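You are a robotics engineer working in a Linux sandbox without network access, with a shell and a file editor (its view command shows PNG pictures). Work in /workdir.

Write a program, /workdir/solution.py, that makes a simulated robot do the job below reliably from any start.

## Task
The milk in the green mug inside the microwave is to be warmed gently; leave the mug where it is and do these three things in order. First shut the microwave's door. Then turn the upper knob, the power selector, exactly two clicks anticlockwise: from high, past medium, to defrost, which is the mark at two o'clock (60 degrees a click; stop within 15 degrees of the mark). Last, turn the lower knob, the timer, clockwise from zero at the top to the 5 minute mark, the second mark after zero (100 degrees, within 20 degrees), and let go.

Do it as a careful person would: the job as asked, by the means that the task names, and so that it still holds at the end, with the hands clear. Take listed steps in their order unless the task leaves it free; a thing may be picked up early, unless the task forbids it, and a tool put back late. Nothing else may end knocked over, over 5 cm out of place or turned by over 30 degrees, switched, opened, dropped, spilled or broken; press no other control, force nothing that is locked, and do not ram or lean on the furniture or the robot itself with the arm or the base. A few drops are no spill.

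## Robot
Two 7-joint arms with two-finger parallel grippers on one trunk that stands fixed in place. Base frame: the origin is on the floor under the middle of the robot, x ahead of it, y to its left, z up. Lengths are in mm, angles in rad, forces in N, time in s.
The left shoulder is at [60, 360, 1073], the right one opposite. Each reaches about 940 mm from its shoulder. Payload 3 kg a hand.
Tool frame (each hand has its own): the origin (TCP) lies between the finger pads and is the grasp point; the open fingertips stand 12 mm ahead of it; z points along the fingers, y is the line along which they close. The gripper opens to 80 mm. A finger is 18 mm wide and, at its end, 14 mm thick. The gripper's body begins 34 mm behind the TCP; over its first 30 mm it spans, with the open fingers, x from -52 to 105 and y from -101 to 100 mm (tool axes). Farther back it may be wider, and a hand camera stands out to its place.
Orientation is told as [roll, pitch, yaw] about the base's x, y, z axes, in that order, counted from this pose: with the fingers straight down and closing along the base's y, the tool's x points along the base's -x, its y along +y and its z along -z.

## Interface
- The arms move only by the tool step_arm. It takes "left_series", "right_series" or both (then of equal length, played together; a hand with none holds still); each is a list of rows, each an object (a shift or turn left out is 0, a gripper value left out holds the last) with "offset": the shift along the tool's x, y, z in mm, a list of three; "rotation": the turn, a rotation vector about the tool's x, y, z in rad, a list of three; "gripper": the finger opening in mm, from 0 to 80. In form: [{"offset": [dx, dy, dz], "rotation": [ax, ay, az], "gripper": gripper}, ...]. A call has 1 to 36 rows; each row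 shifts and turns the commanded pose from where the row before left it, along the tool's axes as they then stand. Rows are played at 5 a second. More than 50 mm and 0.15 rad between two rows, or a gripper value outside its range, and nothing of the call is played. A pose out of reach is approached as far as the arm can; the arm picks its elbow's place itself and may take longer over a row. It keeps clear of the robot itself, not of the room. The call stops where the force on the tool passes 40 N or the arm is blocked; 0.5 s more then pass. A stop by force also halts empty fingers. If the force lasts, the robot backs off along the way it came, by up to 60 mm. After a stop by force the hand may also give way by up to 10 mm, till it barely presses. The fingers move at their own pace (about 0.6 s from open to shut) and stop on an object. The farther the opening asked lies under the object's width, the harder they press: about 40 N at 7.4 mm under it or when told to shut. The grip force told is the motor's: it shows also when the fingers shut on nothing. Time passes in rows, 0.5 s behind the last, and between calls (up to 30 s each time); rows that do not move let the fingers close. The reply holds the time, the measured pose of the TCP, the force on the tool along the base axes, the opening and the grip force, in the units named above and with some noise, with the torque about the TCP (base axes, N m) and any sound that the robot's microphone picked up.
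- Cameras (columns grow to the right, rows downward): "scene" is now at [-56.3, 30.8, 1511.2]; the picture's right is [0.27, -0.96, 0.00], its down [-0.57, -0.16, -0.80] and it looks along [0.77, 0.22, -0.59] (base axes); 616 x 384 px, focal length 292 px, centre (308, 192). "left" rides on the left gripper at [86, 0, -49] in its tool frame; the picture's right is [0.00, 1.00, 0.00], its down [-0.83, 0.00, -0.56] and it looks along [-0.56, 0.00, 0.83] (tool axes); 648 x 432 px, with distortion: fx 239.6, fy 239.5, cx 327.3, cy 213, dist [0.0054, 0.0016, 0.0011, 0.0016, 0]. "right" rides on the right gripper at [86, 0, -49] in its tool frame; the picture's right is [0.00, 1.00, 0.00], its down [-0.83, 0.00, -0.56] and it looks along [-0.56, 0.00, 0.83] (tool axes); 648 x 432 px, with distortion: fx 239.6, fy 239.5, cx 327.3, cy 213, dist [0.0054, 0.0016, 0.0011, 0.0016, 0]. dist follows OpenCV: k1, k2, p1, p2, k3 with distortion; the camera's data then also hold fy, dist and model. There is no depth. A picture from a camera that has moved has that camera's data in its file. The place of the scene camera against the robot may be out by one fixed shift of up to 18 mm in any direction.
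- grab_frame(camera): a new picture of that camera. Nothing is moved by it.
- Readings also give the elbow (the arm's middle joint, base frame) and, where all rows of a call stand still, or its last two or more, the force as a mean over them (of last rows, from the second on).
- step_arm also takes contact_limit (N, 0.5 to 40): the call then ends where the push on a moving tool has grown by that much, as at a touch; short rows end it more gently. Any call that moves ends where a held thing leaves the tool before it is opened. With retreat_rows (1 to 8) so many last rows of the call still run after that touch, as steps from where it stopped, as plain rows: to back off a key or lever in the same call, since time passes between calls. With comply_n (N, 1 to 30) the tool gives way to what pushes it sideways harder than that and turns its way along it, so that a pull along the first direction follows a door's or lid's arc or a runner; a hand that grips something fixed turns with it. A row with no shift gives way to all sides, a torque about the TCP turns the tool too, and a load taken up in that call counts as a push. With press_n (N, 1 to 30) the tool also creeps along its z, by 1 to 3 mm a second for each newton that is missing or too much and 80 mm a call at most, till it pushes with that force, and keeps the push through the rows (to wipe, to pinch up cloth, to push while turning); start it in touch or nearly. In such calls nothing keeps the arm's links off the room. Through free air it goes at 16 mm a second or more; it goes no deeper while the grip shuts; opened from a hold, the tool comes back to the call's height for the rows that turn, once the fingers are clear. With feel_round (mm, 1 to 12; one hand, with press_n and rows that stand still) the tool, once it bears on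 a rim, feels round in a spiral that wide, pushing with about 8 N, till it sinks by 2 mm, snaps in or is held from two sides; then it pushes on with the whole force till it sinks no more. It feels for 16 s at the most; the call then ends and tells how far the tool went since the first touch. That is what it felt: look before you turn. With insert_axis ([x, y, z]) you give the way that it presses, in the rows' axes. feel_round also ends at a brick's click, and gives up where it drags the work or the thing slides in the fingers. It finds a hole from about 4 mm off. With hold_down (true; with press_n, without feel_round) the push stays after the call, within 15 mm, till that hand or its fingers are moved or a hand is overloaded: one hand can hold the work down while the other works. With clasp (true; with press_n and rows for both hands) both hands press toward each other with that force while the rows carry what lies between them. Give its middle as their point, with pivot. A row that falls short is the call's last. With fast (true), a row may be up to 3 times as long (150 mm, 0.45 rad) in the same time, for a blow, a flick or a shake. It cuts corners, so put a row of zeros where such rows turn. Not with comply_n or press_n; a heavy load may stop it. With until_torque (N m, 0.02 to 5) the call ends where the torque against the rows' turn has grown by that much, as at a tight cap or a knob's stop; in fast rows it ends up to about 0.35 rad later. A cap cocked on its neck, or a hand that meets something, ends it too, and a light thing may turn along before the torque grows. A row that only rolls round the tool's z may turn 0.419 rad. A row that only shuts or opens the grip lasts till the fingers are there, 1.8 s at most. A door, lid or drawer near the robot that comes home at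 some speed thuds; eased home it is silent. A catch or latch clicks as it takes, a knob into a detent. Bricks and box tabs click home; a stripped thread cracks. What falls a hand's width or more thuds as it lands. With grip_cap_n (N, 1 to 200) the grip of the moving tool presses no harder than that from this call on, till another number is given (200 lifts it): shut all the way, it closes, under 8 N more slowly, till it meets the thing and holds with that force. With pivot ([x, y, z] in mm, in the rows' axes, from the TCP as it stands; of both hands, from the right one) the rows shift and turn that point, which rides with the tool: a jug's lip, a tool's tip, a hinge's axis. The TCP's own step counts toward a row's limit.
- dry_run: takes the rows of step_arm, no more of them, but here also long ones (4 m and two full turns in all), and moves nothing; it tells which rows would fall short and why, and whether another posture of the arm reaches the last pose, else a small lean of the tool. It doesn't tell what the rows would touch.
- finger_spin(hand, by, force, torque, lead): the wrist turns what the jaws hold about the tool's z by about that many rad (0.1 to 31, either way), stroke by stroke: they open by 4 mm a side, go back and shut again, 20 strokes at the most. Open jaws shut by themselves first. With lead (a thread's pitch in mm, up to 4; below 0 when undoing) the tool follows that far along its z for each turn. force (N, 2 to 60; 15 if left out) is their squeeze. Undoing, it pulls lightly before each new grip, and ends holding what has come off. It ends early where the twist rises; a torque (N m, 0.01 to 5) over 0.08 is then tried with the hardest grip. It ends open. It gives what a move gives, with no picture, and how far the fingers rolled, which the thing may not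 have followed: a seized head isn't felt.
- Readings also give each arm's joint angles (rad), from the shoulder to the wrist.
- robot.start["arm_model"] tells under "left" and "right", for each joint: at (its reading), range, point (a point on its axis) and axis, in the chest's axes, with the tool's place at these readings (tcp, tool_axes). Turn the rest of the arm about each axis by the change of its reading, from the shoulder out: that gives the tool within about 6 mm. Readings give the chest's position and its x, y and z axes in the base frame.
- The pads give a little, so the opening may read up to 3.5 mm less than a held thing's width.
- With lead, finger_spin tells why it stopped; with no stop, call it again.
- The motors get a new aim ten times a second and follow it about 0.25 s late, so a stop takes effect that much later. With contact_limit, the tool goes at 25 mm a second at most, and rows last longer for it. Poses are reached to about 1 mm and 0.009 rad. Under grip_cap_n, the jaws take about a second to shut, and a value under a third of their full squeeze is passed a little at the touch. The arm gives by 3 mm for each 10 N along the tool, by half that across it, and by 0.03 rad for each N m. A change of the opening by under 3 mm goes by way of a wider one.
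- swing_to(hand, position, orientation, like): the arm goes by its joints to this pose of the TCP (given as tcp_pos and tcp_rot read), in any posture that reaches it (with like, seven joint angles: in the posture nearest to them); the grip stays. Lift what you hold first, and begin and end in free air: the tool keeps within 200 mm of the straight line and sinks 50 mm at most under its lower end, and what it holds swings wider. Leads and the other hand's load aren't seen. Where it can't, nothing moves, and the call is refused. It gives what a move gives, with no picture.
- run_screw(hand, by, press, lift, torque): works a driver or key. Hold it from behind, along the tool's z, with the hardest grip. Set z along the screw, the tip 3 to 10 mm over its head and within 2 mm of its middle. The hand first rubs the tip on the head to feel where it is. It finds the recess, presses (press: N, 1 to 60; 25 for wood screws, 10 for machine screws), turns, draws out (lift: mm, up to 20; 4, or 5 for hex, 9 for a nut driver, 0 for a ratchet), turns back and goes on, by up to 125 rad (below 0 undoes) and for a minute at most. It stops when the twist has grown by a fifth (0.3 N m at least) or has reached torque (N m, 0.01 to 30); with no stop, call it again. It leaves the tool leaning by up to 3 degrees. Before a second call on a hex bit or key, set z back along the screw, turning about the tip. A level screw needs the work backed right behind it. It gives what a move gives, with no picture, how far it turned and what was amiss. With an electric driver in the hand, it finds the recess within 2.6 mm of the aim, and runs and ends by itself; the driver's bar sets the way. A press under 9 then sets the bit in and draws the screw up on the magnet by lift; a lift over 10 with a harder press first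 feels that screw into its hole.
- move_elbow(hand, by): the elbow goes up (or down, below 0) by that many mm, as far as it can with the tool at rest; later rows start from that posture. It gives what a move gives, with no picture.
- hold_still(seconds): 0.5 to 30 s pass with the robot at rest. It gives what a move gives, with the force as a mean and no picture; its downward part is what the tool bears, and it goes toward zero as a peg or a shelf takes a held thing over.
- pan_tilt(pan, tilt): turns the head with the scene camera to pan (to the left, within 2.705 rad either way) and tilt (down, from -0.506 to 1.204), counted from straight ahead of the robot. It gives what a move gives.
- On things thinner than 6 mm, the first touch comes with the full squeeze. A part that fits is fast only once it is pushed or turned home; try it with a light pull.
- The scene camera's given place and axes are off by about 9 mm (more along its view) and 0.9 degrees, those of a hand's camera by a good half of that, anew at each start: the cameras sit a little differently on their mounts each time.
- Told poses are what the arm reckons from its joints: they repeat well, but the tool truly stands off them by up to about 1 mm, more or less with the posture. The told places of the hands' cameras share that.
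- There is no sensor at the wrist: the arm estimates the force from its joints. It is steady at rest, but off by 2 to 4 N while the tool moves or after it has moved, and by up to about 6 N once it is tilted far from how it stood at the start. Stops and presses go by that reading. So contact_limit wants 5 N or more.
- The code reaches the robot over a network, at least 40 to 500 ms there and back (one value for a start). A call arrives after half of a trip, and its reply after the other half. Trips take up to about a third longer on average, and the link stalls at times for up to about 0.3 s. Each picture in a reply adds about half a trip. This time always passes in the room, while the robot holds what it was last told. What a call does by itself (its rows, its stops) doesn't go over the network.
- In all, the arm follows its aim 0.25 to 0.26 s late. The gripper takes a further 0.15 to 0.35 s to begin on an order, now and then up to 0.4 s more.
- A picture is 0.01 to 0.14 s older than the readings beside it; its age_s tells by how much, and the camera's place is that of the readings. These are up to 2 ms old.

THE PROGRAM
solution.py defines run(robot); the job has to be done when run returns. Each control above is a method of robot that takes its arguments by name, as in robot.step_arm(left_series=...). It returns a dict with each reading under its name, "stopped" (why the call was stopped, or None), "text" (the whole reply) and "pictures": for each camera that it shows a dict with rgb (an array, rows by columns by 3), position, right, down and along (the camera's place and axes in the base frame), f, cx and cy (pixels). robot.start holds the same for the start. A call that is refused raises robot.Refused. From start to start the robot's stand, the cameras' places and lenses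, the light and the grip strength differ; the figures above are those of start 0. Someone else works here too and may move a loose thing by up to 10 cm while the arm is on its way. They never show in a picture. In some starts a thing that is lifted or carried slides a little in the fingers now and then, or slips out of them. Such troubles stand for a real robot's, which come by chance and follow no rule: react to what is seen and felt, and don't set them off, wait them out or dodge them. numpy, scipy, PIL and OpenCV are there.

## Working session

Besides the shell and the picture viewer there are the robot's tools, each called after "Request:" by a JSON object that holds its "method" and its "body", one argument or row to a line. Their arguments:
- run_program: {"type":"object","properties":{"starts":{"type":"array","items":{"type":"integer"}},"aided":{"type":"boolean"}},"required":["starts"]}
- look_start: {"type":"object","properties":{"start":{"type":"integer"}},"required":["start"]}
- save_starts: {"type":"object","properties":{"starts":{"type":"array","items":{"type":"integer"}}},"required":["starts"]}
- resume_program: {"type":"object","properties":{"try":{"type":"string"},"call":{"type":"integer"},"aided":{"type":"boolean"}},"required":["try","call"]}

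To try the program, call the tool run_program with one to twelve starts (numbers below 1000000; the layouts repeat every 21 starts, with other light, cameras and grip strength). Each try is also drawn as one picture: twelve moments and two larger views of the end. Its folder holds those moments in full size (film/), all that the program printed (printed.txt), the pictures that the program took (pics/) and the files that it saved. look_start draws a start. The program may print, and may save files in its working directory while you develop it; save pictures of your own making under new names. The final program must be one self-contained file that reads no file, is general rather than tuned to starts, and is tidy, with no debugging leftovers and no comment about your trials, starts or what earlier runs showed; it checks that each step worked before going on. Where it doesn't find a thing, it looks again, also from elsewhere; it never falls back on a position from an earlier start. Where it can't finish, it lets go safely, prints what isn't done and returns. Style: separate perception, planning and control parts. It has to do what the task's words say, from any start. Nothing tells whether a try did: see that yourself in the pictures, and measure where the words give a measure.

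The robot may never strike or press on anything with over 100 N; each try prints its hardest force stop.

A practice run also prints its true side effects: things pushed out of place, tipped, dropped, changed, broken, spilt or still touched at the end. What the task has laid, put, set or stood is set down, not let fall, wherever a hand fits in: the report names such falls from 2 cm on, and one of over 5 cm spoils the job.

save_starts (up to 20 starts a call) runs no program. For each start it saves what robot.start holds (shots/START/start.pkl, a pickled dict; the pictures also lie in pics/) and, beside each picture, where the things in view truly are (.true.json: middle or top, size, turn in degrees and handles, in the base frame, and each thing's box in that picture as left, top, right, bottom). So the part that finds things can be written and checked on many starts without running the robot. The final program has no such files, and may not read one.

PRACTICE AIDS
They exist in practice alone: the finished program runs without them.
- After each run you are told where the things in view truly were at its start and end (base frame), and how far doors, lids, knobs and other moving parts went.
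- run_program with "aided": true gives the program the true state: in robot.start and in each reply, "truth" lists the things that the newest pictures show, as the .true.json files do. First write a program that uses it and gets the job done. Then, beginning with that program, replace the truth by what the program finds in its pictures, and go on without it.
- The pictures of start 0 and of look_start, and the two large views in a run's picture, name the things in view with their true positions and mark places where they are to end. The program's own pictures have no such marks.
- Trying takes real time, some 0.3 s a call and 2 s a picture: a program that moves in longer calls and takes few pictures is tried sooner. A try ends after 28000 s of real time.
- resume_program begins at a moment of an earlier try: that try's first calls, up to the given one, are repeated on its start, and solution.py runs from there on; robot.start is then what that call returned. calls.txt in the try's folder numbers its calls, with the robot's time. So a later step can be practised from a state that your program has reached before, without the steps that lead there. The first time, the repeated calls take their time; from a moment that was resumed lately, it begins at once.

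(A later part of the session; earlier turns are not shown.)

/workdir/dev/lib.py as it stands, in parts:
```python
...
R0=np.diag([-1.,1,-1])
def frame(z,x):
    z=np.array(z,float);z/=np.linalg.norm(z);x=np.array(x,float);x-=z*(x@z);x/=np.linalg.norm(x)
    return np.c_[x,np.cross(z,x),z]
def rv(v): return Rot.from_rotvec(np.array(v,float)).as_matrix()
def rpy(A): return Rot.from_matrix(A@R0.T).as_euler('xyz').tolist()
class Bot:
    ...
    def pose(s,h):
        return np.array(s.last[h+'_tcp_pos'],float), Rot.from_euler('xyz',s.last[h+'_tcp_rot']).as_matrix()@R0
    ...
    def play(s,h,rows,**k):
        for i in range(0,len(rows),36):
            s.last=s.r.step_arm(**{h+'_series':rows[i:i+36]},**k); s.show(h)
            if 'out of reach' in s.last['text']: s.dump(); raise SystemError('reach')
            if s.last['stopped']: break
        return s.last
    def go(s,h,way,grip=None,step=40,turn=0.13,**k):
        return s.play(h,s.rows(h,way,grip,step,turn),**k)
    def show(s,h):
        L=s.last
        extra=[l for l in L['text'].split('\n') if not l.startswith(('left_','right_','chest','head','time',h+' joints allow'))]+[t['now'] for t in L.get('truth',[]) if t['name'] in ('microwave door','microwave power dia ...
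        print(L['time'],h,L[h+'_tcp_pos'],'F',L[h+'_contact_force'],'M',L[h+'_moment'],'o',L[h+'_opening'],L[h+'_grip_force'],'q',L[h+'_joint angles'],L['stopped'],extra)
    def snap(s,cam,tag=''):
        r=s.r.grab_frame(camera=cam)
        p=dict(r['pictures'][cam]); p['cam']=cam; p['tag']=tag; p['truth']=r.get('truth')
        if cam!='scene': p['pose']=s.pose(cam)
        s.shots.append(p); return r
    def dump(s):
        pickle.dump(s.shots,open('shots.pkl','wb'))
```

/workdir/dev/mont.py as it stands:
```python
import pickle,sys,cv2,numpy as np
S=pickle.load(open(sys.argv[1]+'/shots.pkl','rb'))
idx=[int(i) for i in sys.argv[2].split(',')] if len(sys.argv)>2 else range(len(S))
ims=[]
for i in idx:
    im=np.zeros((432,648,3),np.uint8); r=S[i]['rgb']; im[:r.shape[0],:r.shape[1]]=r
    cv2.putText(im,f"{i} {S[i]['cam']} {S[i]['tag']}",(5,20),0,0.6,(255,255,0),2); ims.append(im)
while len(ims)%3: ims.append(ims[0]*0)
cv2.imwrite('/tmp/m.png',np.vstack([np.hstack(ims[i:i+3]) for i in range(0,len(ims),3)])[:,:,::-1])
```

View /tmp/z.png

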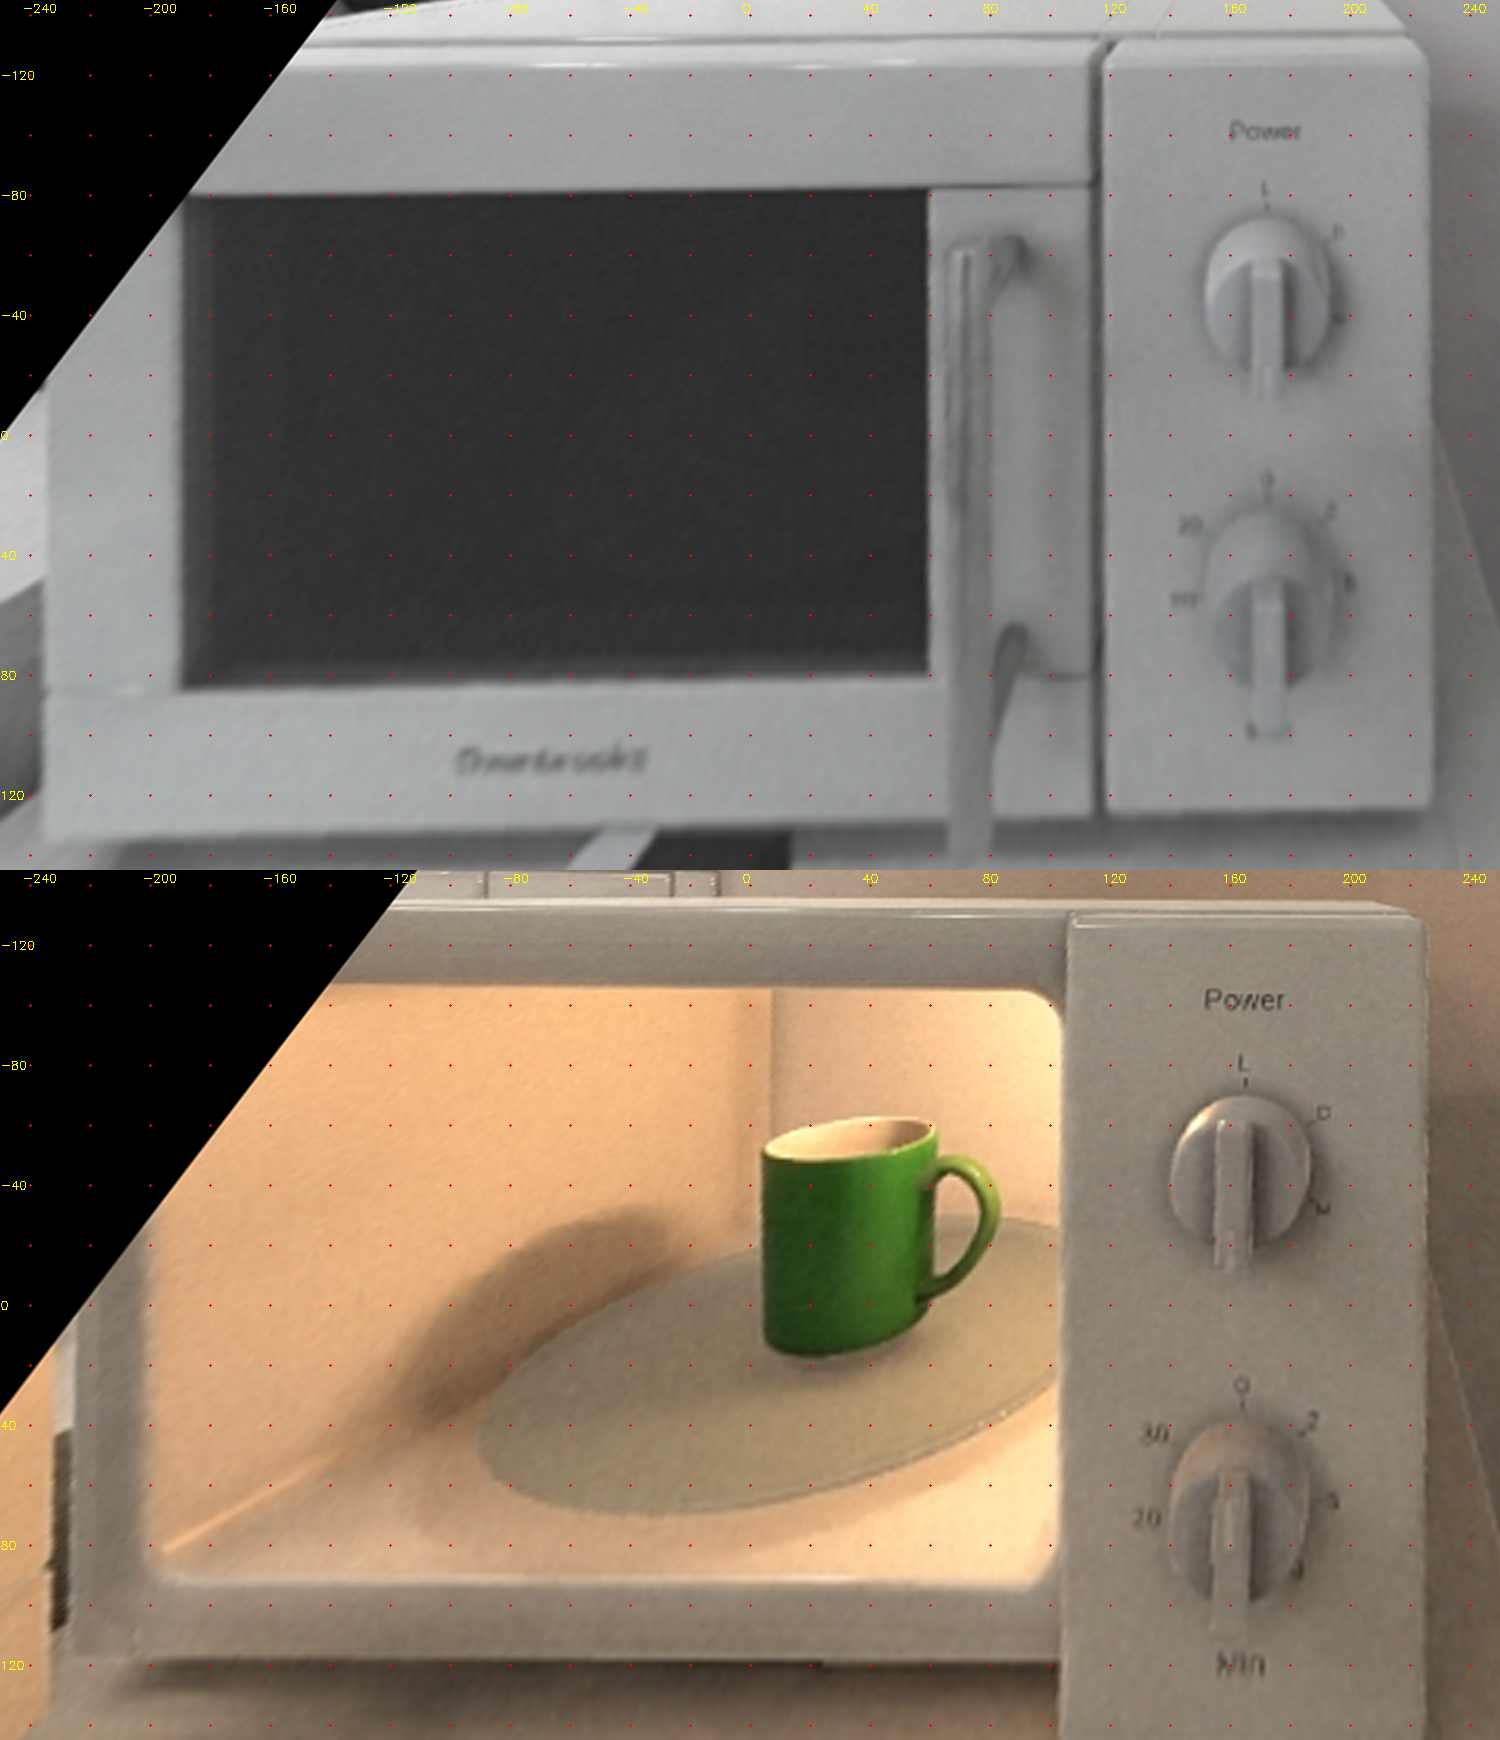

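```bash
cd /workdir/dev; python3 - <<'E'
s=open('lib.py').read()
s=s.replace("        if cam!='scene': p['pose']=s.pose(cam)\n","        if cam!='scene': p['pose']=s.pose(cam); p['opening']=s.last[cam+'_opening']\n")
open('lib.py','w').write(s)
E
cat > e3.py <<'E'
def run(robot):
    b=Bot(robot)
    th={t['name']:t for t in robot.start['truth']}
    P=np.array(th['microwave power dial']['pivot'])*[1,0,1]+[0,-173.5,0];T=P+[0,0,-97]
    Hg=np.array(th['microwave door']['pivot'])
    H=frame([1,0,0],[0,0,1]); rad=np.radians
    for h,q in (('left',[450,380,1320.]),('right',[480,-290,1320.])):
        p,A=b.pose(h); b.go(h,[(np.array([p[0],p[1],1320.]),A),(np.array(q),R0)])
    b.last=robot.pan_tilt(pan=0.03,tilt=0.55)
    r=b.snap('scene','A'); print([k for k in r]); b.snap('left','A'); b.snap('right','A')
    b.last=robot.swing_to(hand='right',position=(P+[-250,0,200]).tolist(),orientation=rpy(H),like=[0.6,-0.4,-0.2,2.6,-2.55,0.7,-0.5]); b.show('right')
    b.snap('right','B1')
    b.go('right',[(P+[-210,20,80],H)]); b.snap('right','B2')
    b.go('right',[(P+[-220,-110,130],H)]); b.snap('right','B3')
    def push(ang,gap,z=1088,r=250):
        Rz=rv([0,0,-np.radians(ang)]); t=np.radians(35)
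        return Hg*[1,1,0]+Rz@np.array([-14-gap,-r,z]), Rz@frame([np.sin(t),0,-np.cos(t)],[0,0,-1])
    b.go('left',[push(70,90,1230)],grip=0); b.snap('left','C1')
    b.go('left',[push(70,90,1170)],grip=0); b.snap('left','C2')
    b.go('left',[push(70,50)])
    b.go('left',[push(70,0)]+[push(x,0) for x in np.linspace(70,10,16)[1:]],contact_limit=15)
    b.go('left',[push(10,50),push(10,80,1230)]); b.snap('left','ajar')
    b.go('left',[push(45,100,1300,100)])
    b.go('right',[(P+[-210,0,60],H)]); b.snap('right','ajar')
    b.go('right',[(P+[-220,-110,130],H)])
    b.go('left',[push(10,50,1230),push(10,50),push(10,0)])
    b.go('left',[push(2,0)],step=2,contact_limit=8)
    b.go('left',[push(0,60),push(0,80,1230)]); b.snap('left','shut')
    b.go('left',[(np.array([450,380,1320.]),R0)]); b.snap('scene','shut')
    b.go('right',[(P+[-210,0,60],H)]); b.snap('right','D0')
    b.go('right',[(P+[-130,0,-10],H@rv([0,0,rad(-55)]))]); b.snap('right','D1')
    b.go('right',[(P+[-130,0,-40],H@rv([0,rad(20),0]))]); b.snap('right','D2')
    b.go('right',[(P+[-120,-10,-10],rv([0,0,rad(-20)])@H@rv([0,0,rad(55)]))]); b.snap('right','D3')
    def look():
        b.go('right',[(P+[-70,0,-65],H)],grip=80); b.snap('right','KP')
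        b.go('right',[(T+[-75,0,-15],H)]); b.snap('right','KT')
    def turn(K,a0,a1):
        b.go('right',[(K+[-70,0,0],H@rv([0,0,rad(a0)]))],grip=58)
        b.go('right',[(K+[-20,0,0],H@rv([0,0,rad(a0)]))],contact_limit=8,step=5)
        b.play('right',[{'gripper':0},{},{}],grip_cap_n=25)
        b.play('right',[{'rotation':[0,0,rad(a1-a0)/10]}]*10+[{},{},{}])
        b.play('right',[{'gripper':58}])
        b.go('right',[(K+[-70,0,0],H@rv([0,0,rad(a1)]))])
    look()
    turn(P,30,-30); b.go('right',[(P+[-70,0,-65],H)],grip=80); b.snap('right','KP')
    turn(P,30,-30); b.go('right',[(P+[-70,0,-65],H)],grip=80); b.snap('right','KP')
    for k in range(3):
        turn(T,-19,19); b.go('right',[(T+[-75,0,-15],H)],grip=80); b.snap('right','KT')
    b.go('right',[(P+[-130,0,-60],H)]); b.snap('right','end')
    b.dump()
E
cat lib.py e3.py > ../solution.py
```

```text
(no output)
```

Request:
{"method": "run_program", "body": {
  "starts": [3,10],
  "aided": true
}}

```text
start 3: the program ran to its end; ended at 139 s after 84 calls; force stops 0; side effects: none; picture: runs/006_start3/film.png
truly, at the start (base frame, mm): microwave door middle [565.0, 156.0, 991.0], turned to 70.0 degrees (shut 0.0, open 100.0); microwave power dial middle [708.0, -173.0, 1044.0], turned to 180.0 degrees (shut 0.0, open 180.0); microwave timer dial middle [708.0, -173.0, 947.0], turned to 0.0 degrees (shut 0.0, open 300.0)
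truly, at the end (base frame, mm): microwave door middle [736.0, 56.0, 991.0], turned to -0.0 degrees (shut 0.0, open 100.0); microwave power dial middle [708.0, -173.0, 1044.0], turned to 59.4 degrees (shut 0.0, open 180.0); microwave timer dial middle [708.0, -173.0, 947.0], turned to 108.2 degrees (shut 0.0, open 300.0); mug middle [919.0, 48.0, 949.0], turned 2.0 degrees; microwave turntable middle [902.0, 48.0, 898.0], turned to 1171.9 degrees (shut 0.0, open 90.0); teaspoon middle [620.0, 450.0, 917.0], turned -80.0 degrees
truly, parts that move: microwave door turns from 0 (shut) to 100 (open) degrees: 70 at the start, -0 to 70 on the way, -0 at the end; microwave power dial turns from 0 (shut) to 180 (open) degrees: 180 at the start, 59.4 to 180 on the way, 59.4 at the end; microwave timer dial turns from 0 (shut) to 300 (open) degrees: 0 at the start, 0 to 109 on the way, 108.2 at the end; microwave turntable turns from 0 (shut) to 90 (open) degrees: 0 at the start, 0 to 1171.9 on the way, 1171.9 at the end
one [-0.0, 59.4, 37.3]
111.9 right [652.3, -173.4, 947.3] F [-0.7, 0.9, -0.9] M [-0.1, -0.09, 0.09] o 58.2 0.1 q [0.147, 0.344, 0.264, 2.372, -2.721, 1.204, -0.585] None [-0.0, 59.4, 36.5]
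114.5 right [702.2, -173.5, 946.8] F [-1.2, 2.0, -1.3] M [-0.17, -0.05, 0.07] o 58.2 0.2 q [0.133, 0.435, 0.236, 2.206, -2.756, 1.121, -0.607] None [-0.0, 59.4, 35.6]
116.8 right [702.6, -173.5, 947.1] F [-2.2, 1.5, -2.4] M [-0.2, -0.11, 0.09] o 38.4 21.0 q [0.133, 0.435, 0.236, 2.206, -2.756, 1.121, -0.607] None [-0.0, 59.4, 35.2]
120.0 right [702.6, -173.6, 947.1] F [-2.5, 0.7, -0.3] M [-0.23, -0.06, 0.1] o 38.4 21.3 q [0.04, 0.443, 0.326, 2.21, -2.775, 1.129, 0.024] None [-0.0, 59.4, 73.0]
121.3 right [702.6, -173.5, 947.1] F [-3.0, 0.8, -0.2] M [-0.23, -0.05, 0.11] o 58.6 0.1 q [0.04, 0.443, 0.326, 2.21, -2.775, 1.129, 0.024] None [-0.0, 59.4, 72.8]
122.3 right [651.8, -173.2, 946.7] F [-0.4, 1.2, 0.3] M [-0.18, 0.09, 0.14] o 58.6 0.1 q [0.061, 0.353, 0.347, 2.374, -2.724, 1.216, 0.051] None [-0.0, 59.4, 72.6]
123.6 right [646.8, -173.8, 932.1] F [0.0, 0.2, -0.7] M [-0.2, 0.01, 0.19] o 80.0 0.0 q [0.082, 0.384, 0.33, 2.384, -2.733, 1.258, -0.267] None [-0.0, 59.4, 72.2]
125.0 right [651.8, -173.6, 947.0] F [-1.4, 0.5, 0.3] M [-0.18, -0.08, 0.04] o 60.1 0.1 q [0.126, 0.344, 0.283, 2.374, -2.721, 1.203, -0.588] None [-0.0, 59.4, 71.8]
127.9 right [702.9, -173.3, 946.6] F [-2.8, 1.5, -1.0] M [-0.21, -0.07, -0.07] o 57.5 0.1 q [0.115, 0.44, 0.255, 2.206, -2.759, 1.129, -0.618] None [-0.0, 59.4, 71.0]
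130.3 right [702.8, -173.6, 946.7] F [-2.6, 1.4, -1.0] M [-0.27, -0.06, -0.11] o 39.1 21.9 q [0.115, 0.44, 0.255, 2.206, -2.758, 1.129, -0.618] None [-0.0, 59.4, 70.7]
133.6 right [702.8, -173.3, 946.7] F [-1.3, 0.7, 0.0] M [-0.22, 0.06, 0.25] o 39.1 22.2 q [0.023, 0.45, 0.347, 2.21, -2.773, 1.143, 0.019] None [-0.0, 59.4, 109.0]
134.8 right [702.9, -173.4, 946.8] F [-1.8, 0.9, 0.1] M [-0.23, 0.12, 0.24] o 58.0 0.1 q [0.023, 0.45, 0.347, 2.21, -2.773, 1.143, 0.019] None [-0.0, 59.4, 108.9]
135.9 right [651.5, -173.8, 946.8] F [-1.7, 2.0, -0.3] M [-0.26, 0.02, 0.0] o 58.0 0.0 q [0.04, 0.353, 0.367, 2.377, -2.733, 1.213, 0.051] None [-0.0, 59.4, 108.7]
137.1 right [647.4, -172.5, 932.0] F [-1.4, 0.9, 0.8] M [-0.23, 0.04, 0.19] o 80.0 0.0 q [0.066, 0.387, 0.349, 2.381, -2.73, 1.26, -0.284] None [-0.0, 59.4, 108.5]
139.2 right [592.1, -174.7, 984.3] F [-1.4, 0.9, 0.3] M [-0.23, 0.16, 0.22] o 80.0 0.1 q [0.073, 0.129, 0.393, 2.564, -2.642, 1.185, -0.255] None [-0.0, 59.4, 108.2]

start 10: the program ran to its end; ended at 153 s after 84 calls; force stops 0; side effects: none; picture: runs/006_start10/film.png
truly, at the start (base frame, mm): microwave door middle [615.0, 156.0, 991.0], turned to 70.0 degrees (shut 0.0, open 100.0); microwave power dial middle [758.0, -173.0, 1044.0], turned to 180.0 degrees (shut 0.0, open 180.0); microwave timer dial middle [758.0, -173.0, 947.0], turned to 0.0 degrees (shut 0.0, open 300.0); teaspoon middle [670.0, 450.0, 917.0], turned -80.0 degrees
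truly, at the end (base frame, mm): microwave door middle [786.0, 56.0, 991.0], turned to -0.0 degrees (shut 0.0, open 100.0); microwave power dial middle [758.0, -173.0, 1044.0], turned to 59.5 degrees (shut 0.0, open 180.0); microwave timer dial middle [758.0, -173.0, 947.0], turned to 110.3 degrees (shut 0.0, open 300.0); mug middle [953.0, 65.0, 949.0], turned 84.0 degrees; microwave turntable middle [952.0, 48.0, 898.0], turned to 1253.7 degrees (shut 0.0, open 90.0)
truly, parts that move: microwave door turns from 0 (shut) to 100 (open) degrees: 70 at the start, -0 to 70 on the way, -0 at the end; microwave power dial turns from 0 (shut) to 180 (open) degrees: 180 at the start, 59.5 to 180 on the way, 59.5 at the end; microwave timer dial turns from 0 (shut) to 300 (open) degrees: 0 at the start, 0 to 111.1 on the way, 110.3 at the end; microwave turntable turns from 0 (shut) to 90 (open) degrees: 0 at the start, 0 to 1253.7 on the way, 1253.7 at the end
 None [-0.0, 59.5, 37.3]
123.8 right [701.5, -173.6, 947.5] F [-2.3, -1.6, 4.8] M [0.14, 0.26, -0.25] o 58.0 0.0 q [0.284, 0.424, 0.084, 2.206, -2.742, 1.108, -0.557] None [-0.0, 59.5, 36.6]
126.8 right [752.0, -174.5, 945.5] F [-3.0, -2.2, 5.4] M [-0.02, 0.53, 0.01] o 58.0 0.1 q [0.267, 0.531, 0.068, 2.025, -2.756, 1.031, -0.572] None [-0.0, 59.5, 35.5]
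129.0 right [752.2, -172.6, 946.6] F [-1.3, -0.5, 4.8] M [-0.02, 0.48, 0.1] o 38.4 23.2 q [0.269, 0.529, 0.068, 2.025, -2.754, 1.03, -0.574] None [-0.0, 59.5, 36.6]
132.4 right [752.2, -172.4, 946.8] F [-2.1, -0.2, 4.8] M [0.07, 0.47, 0.07] o 38.4 23.8 q [0.161, 0.532, 0.182, 2.028, -2.77, 1.042, 0.049] None [-0.0, 59.5, 74.9]
133.6 right [752.3, -174.2, 946.7] F [-1.6, -1.4, 5.0] M [0.0, 0.47, -0.06] o 58.3 0.1 q [0.159, 0.532, 0.18, 2.028, -2.773, 1.042, 0.051] None [-0.0, 59.5, 74.8]
134.8 right [701.4, -173.4, 946.8] F [-0.5, -2.9, 4.7] M [0.1, 0.37, 0.14] o 58.3 0.0 q [0.18, 0.431, 0.192, 2.208, -2.744, 1.121, 0.065] None [-0.0, 59.5, 74.5]
136.2 right [697.1, -173.4, 931.9] F [-0.7, -2.1, 4.4] M [0.19, 0.49, -0.02] o 80.0 0.1 q [0.239, 0.456, 0.136, 2.215, -2.745, 1.152, -0.239] None [-0.0, 59.5, 74.1]
138.1 right [701.7, -173.2, 947.2] F [-2.3, -2.6, 3.7] M [0.1, 0.41, -0.02] o 58.0 0.1 q [0.286, 0.428, 0.084, 2.206, -2.74, 1.112, -0.552] None [-0.0, 59.5, 73.6]
141.1 right [752.2, -173.5, 946.9] F [-3.6, -4.4, 5.6] M [-0.06, 0.53, 0.15] o 58.0 0.1 q [0.237, 0.527, 0.098, 2.025, -2.765, 1.021, -0.588] None [-0.0, 59.5, 72.7]
143.3 right [752.3, -172.7, 946.6] F [-2.6, -1.3, 4.9] M [-0.01, 0.46, 0.14] o 39.0 22.6 q [0.237, 0.527, 0.098, 2.023, -2.766, 1.021, -0.588] None [-0.0, 59.5, 72.9]
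146.7 right [752.3, -172.4, 946.7] F [-2.5, 0.3, 3.6] M [-0.13, 0.29, 0.33] o 39.0 22.7 q [0.129, 0.536, 0.209, 2.028, -2.786, 1.042, 0.035] None [-0.0, 59.5, 111.1]
148.1 right [752.3, -173.4, 946.6] F [-1.9, -2.7, 3.8] M [-0.06, 0.37, 0.09] o 58.0 0.0 q [0.131, 0.536, 0.209, 2.028, -2.775, 1.045, 0.03] None [-0.0, 59.5, 111.1]
149.3 right [702.3, -173.5, 947.3] F [-1.4, -2.1, 5.3] M [0.07, 0.56, 0.06] o 58.0 0.2 q [0.148, 0.435, 0.222, 2.208, -2.756, 1.127, 0.061] None [-0.0, 59.5, 110.9]
150.7 right [696.9, -173.5, 931.4] F [-3.5, -2.1, 5.6] M [0.13, 0.5, -0.01] o 80.0 0.1 q [0.208, 0.459, 0.166, 2.218, -2.756, 1.161, -0.243] None [-0.0, 59.5, 110.7]
152.3 right [642.0, -173.4, 984.2] F [-1.1, -2.0, 4.8] M [0.03, 0.45, 0.09] o 80.0 0.0 q [0.223, 0.22, 0.194, 2.41, -2.676, 1.114, -0.264] None [-0.0, 59.5, 110.4]
```

```bash
cd /workdir; cut -c1-200 runs/006_start10/printed.txt | head -34; python3 dev/mont.py runs/006_start10 0,3,4,6,7,9,12,13,14,15,16,17
```

```text
2.7 left [449.7, 379.9, 1319.6] F [0.7, -0.4, 0.4] M [-0.15, 0.29, 0.06] o 80.0 0.1 q [0.086, -0.466, -0.098, 1.897, -0.042, 1.707, -0.007] None [70.0, 180.0, 0.0]
5.2 right [479.5, -289.8, 1320.1] F [0.6, 1.3, -0.1] M [-0.02, 0.05, -0.07] o 80.0 0.0 q [0.031, -0.363, 0.101, 1.808, 0.035, 1.691, 0.133] None [70.0, 180.0, 0.0]
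['stopped', 'text', 'taken', 'truth', 'pictures']
12.1 right [521.1, -173.7, 1244.3] F [-1.9, -1.6, 5.4] M [0.22, 0.42, 0.14] o 80.0 0.1 q [0.347, -0.576, 0.089, 2.545, -2.262, 0.559, -0.744] None [70.0, 180.0, 0.0]
14.3 right [562.1, -153.3, 1124.2] F [0.1, -3.9, 5.0] M [0.14, 0.36, 0.21] o 80.0 0.0 q [0.38, -0.262, 0.127, 2.566, -2.449, 0.85, -0.463] None [70.0, 180.0, 0.0]
17.1 right [553.4, -283.1, 1173.3] F [-1.8, -1.6, 3.4] M [-0.05, 0.35, -0.11] o 80.0 0.0 q [0.269, -0.501, -0.086, 2.628, -2.793, 0.593, -0.333] None [70.0, 180.0, 0.0]
20.6 left [501.9, 240.7, 1230.0] F [-0.2, -0.3, 0.1] M [0.04, 0.19, 0.09] o 0.0 22.8 q [0.531, -0.543, -0.365, 2.306, 0.384, 1.049, -1.182] None [70.0, 180.0, 0.0]
22.3 left [500.5, 239.3, 1170.1] F [0.8, -0.1, 1.4] M [0.22, 0.4, 0.02] o 0.0 22.7 q [0.541, -0.525, -0.384, 2.433, 0.422, 0.925, -1.255] None [70.0, 180.0, 0.0]
24.1 left [515.0, 203.4, 1088.1] F [-0.6, 0.5, 0.1] M [0.14, 0.05, 0.09] o 0.0 22.3 q [0.637, -0.375, -0.401, 2.517, 0.572, 0.702, -1.377] None [70.0, 180.0, 0.0]
37.5 left [713.9, -16.0, 1087.0] F [-1.5, 0.9, 0.3] M [-0.12, 0.06, -0.29] o 0.0 22.9 q [0.853, 0.408, -0.358, 1.709, -0.185, 0.483, 0.531] None [9.8, 180.0, 0.0]
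39.5 left [637.2, -1.6, 1231.3] F [-0.5, 0.6, 0.7] M [-0.05, 0.1, -0.13] o 0.0 22.6 q [0.946, 0.079, -0.36, 1.766, -0.298, 0.761, 0.576] None [9.8, 180.0, 0.0]
42.8 left [619.3, 237.2, 1299.2] F [-2.1, 0.5, 0.6] M [0.07, -0.06, -0.1] o 0.0 22.2 q [1.007, -0.347, -0.747, 1.951, 0.098, 0.915, -0.595] None [9.8, 180.0, 0.0]
45.2 right [561.1, -175.1, 1104.1] F [-2.2, -2.5, 3.6] M [-0.02, 0.38, 0.1] o 80.0 0.1 q [0.36, -0.253, 0.108, 2.611, -2.522, 0.876, -0.396] None [9.8, 180.0, 0.0]
48.0 right [552.0, -282.6, 1174.0] F [-1.2, -3.9, 5.0] M [0.24, 0.38, 0.16] o 80.0 0.1 q [0.283, -0.508, -0.099, 2.632, -2.787, 0.593, -0.346] None [9.8, 180.0, 0.0]
52.2 left [714.9, -14.1, 1087.0] F [-1.7, 0.9, 0.3] M [-0.18, 0.28, -0.08] o 0.0 22.9 q [0.92, 0.421, -0.436, 1.71, -0.106, 0.48, 0.478] None [9.8, 180.0, 0.0]
56.7 left [749.3, -21.1, 1087.9] F [-1.8, 0.8, 2.2] M [-0.15, 0.14, -0.27] o 0.0 23.2 q [0.918, 0.553, -0.475, 1.51, -0.103, 0.6, 0.607] None ['heard: click', -0.0, 180.0, 0.0]
58.7 left [677.3, -21.9, 1229.3] F [-0.7, 1.0, 0.9] M [-0.1, 0.14, -0.21] o 0.0 22.6 q [1.082, 0.278, -0.541, 1.538, -0.251, 0.859, 0.707] None [-0.0, 180.0, 0.0]
62.3 left [448.7, 380.0, 1318.8] F [-0.4, -0.9, 1.3] M [-0.05, 0.14, -0.1] o 0.0 22.9 q [0.949, -0.654, -0.627, 1.887, -0.374, 1.791, 0.34] None [-0.0, 180.0, 0.0]
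64.3 right [561.1, -173.4, 1104.1] F [-1.6, -3.1, 6.0] M [0.06, 0.55, 0.16] o 80.0 0.1 q [0.379, -0.25, 0.094, 2.609, -2.515, 0.883, -0.403] None [-0.0, 180.0, 0.0]
67.2 right [642.0, -173.4, 1034.2] F [-2.6, -2.1, 5.4] M [-0.09, 0.32, 0.05] o 80.0 0.1 q [0.307, 0.101, 0.098, 2.407, -2.66, 0.998, -1.244] None [-0.0, 180.0, 0.0]
70.1 right [641.7, -174.0, 1004.0] F [-1.4, -2.6, 6.3] M [-0.04, 0.63, 0.07] o 80.0 0.1 q [0.279, 0.34, 0.164, 2.442, -2.754, 1.607, -0.197] None [-0.0, 180.0, 0.0]
72.9 right [651.9, -182.9, 1033.6] F [-3.2, -2.8, 3.6] M [0.18, 0.46, 0.04] o 80.0 0.0 q [0.185, 0.194, 0.319, 2.321, -2.217, 1.208, 0.429] None [-0.0, 180.0, 0.0]
75.8 right [701.9, -173.6, 979.4] F [-3.1, -2.6, 6.6] M [-0.07, 0.68, 0.1] o 80.0 0.0 q [0.206, 0.356, 0.162, 2.213, -2.726, 1.054, -0.284] None [-0.0, 180.0, 0.0]
77.4 right [697.4, -173.8, 932.5] F [-1.0, -2.4, 5.8] M [0.01, 0.63, -0.06] o 80.0 0.1 q [0.215, 0.456, 0.159, 2.215, -2.758, 1.152, -0.234] None [-0.0, 180.0, 0.0]
79.4 right [702.4, -173.4, 1043.7] F [-1.1, -2.8, 4.2] M [-0.04, 0.37, 0.05] o 58.0 0.1 q [0.133, 0.225, 0.227, 2.206, -2.684, 0.922, 0.183] None [-0.0, 180.0, 0.0]
82.2 right [752.4, -173.6, 1043.5] F [-3.5, -2.9, 6.6] M [0.0, 0.64, 0.06] o 58.0 0.0 q [0.122, 0.346, 0.209, 2.03, -2.712, 0.866, 0.159] None [-0.0, 180.0, 0.0]
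84.4 right [752.2, -172.2, 1044.0] F [-3.8, -1.6, 7.8] M [-0.02, 0.44, 0.18] o 38.8 24.1 q [0.122, 0.346, 0.209, 2.03, -2.719, 0.871, 0.164] None [-0.0, 179.8, 0.0]
87.8 right [752.1, -172.4, 1043.9] F [-1.8, 1.2, 7.5] M [0.01, 0.45, 0.05] o 38.8 23.2 q [0.262, 0.34, 0.063, 2.026, -2.714, 0.852, -0.838] None ['heard: click', -0.0, 119.7, 0.0]
89.2 right [752.4, -173.9, 1042.9] F [-3.0, -2.6, 4.6] M [0.0, 0.29, 0.01] o 57.8 0.1 q [0.26, 0.34, 0.061, 2.028, -2.717, 0.853, -0.836] None [-0.0, 119.6, 0.0]
90.4 right [702.1, -173.1, 1044.1] F [0.0, -3.1, 4.6] M [0.05, 0.4, 0.16] o 57.8 0.0 q [0.284, 0.22, 0.073, 2.206, -2.683, 0.918, -0.834] None [-0.0, 119.6, 0.0]
92.2 right [701.6, -172.7, 979.6] F [-0.2, -2.4, 4.7] M [0.0, 0.39, 0.09] o 79.6 0.1 q [0.237, 0.353, 0.131, 2.213, -2.726, 1.047, -0.257] None [-0.0, 119.6, 0.0]
94.4 right [701.8, -174.4, 1044.0] F [-1.6, -2.0, 5.3] M [-0.01, 0.41, -0.16] o 57.8 0.0 q [0.171, 0.222, 0.185, 2.208, -2.697, 0.918, 0.195] None [-0.0, 119.6, 0.0]
97.4 right [753.3, -173.3, 1044.3] F [-2.7, -2.1, 5.2] M [-0.04, 0.42, -0.02] o 57.8 0.0 q [0.157, 0.344, 0.169, 2.025, -2.719, 0.855, 0.171] None [-0.0, 119.6, 0.0]
99.4 right [753.1, -172.9, 1044.4] F [-1.5, -2.1, 5.3] M [0.06, 0.35, 0.03] o 39.1 23.6 q [0.157, 0.344, 0.171, 2.025, -2.719, 0.855, 0.18] None [-0.0, 119.7, 0.0]
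```

View /tmp/m.png

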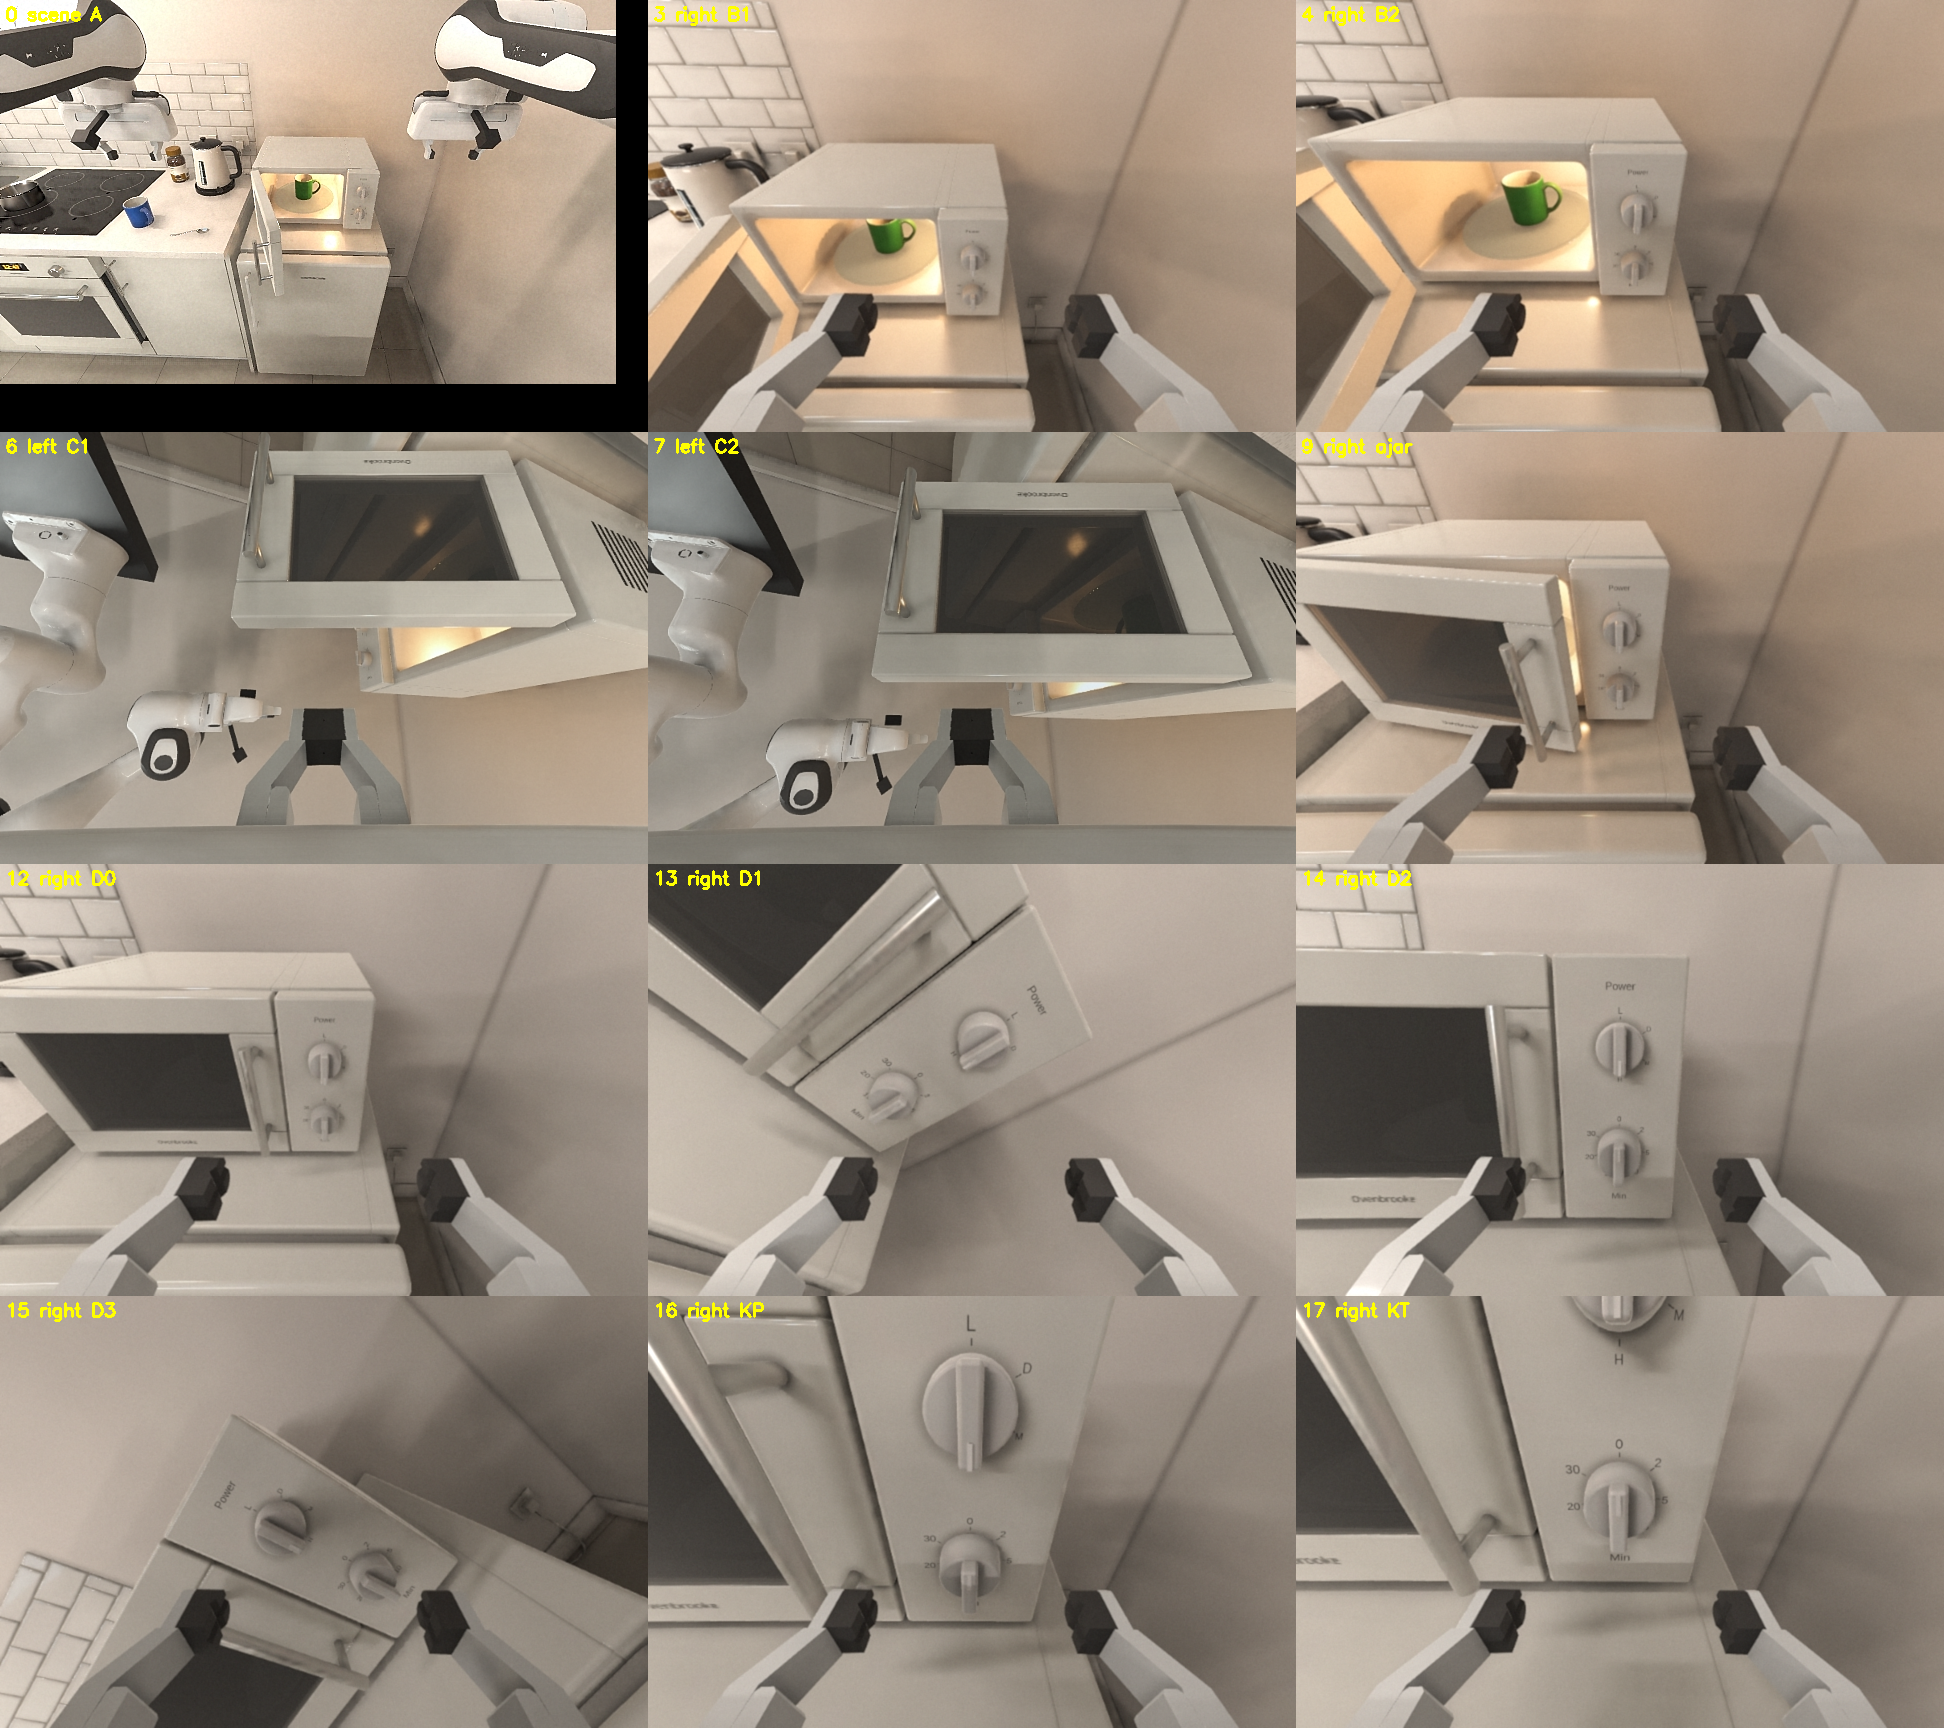

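```bash
cd /workdir/dev; python3 - <<'E'
s=open('lib.py').read()
s=s.replace("L['stopped'],extra)","L['stopped'],extra,file=open('log.txt','a'))")
open('lib.py','w').write(s)
s=open('e3.py').read()
a=s.index("    b.go('right',[(P+[-130,0,-10]");e=s.index("    def look")
s=s[:a]+"""    C=P+[0,15,-35]
    for tag,A in (('D1',H@rv([0,0,rad(-55)])),('D2',H@rv([0,rad(15),0])),('D3',H@rv([0,0,rad(55)])),('D4',rv([0,0,rad(-20)])@H)):
        b.go('right',[(C-145*A[:,2],A)]); b.snap('right',tag)
"""+s[e:]
s=s.replace("print([k for k in r]); ","").replace("like=[0.6,-0.4,-0.2,2.6,-2.55,0.7,-0.5]","like=[0.9,-0.4,-0.6,2.6,-2.4,0.6,-0.5]")
s=s.replace("    b.go('right',[(P+[-210,0,60],H)]); b.snap('right','D0')","    b.go('right',[(P+[-210,0,60],H)]); b.snap('right','D0')")
open('e3.py','w').write(s)
E
cat lib.py e3.py > ../solution.py
```

```text
(no output)
```

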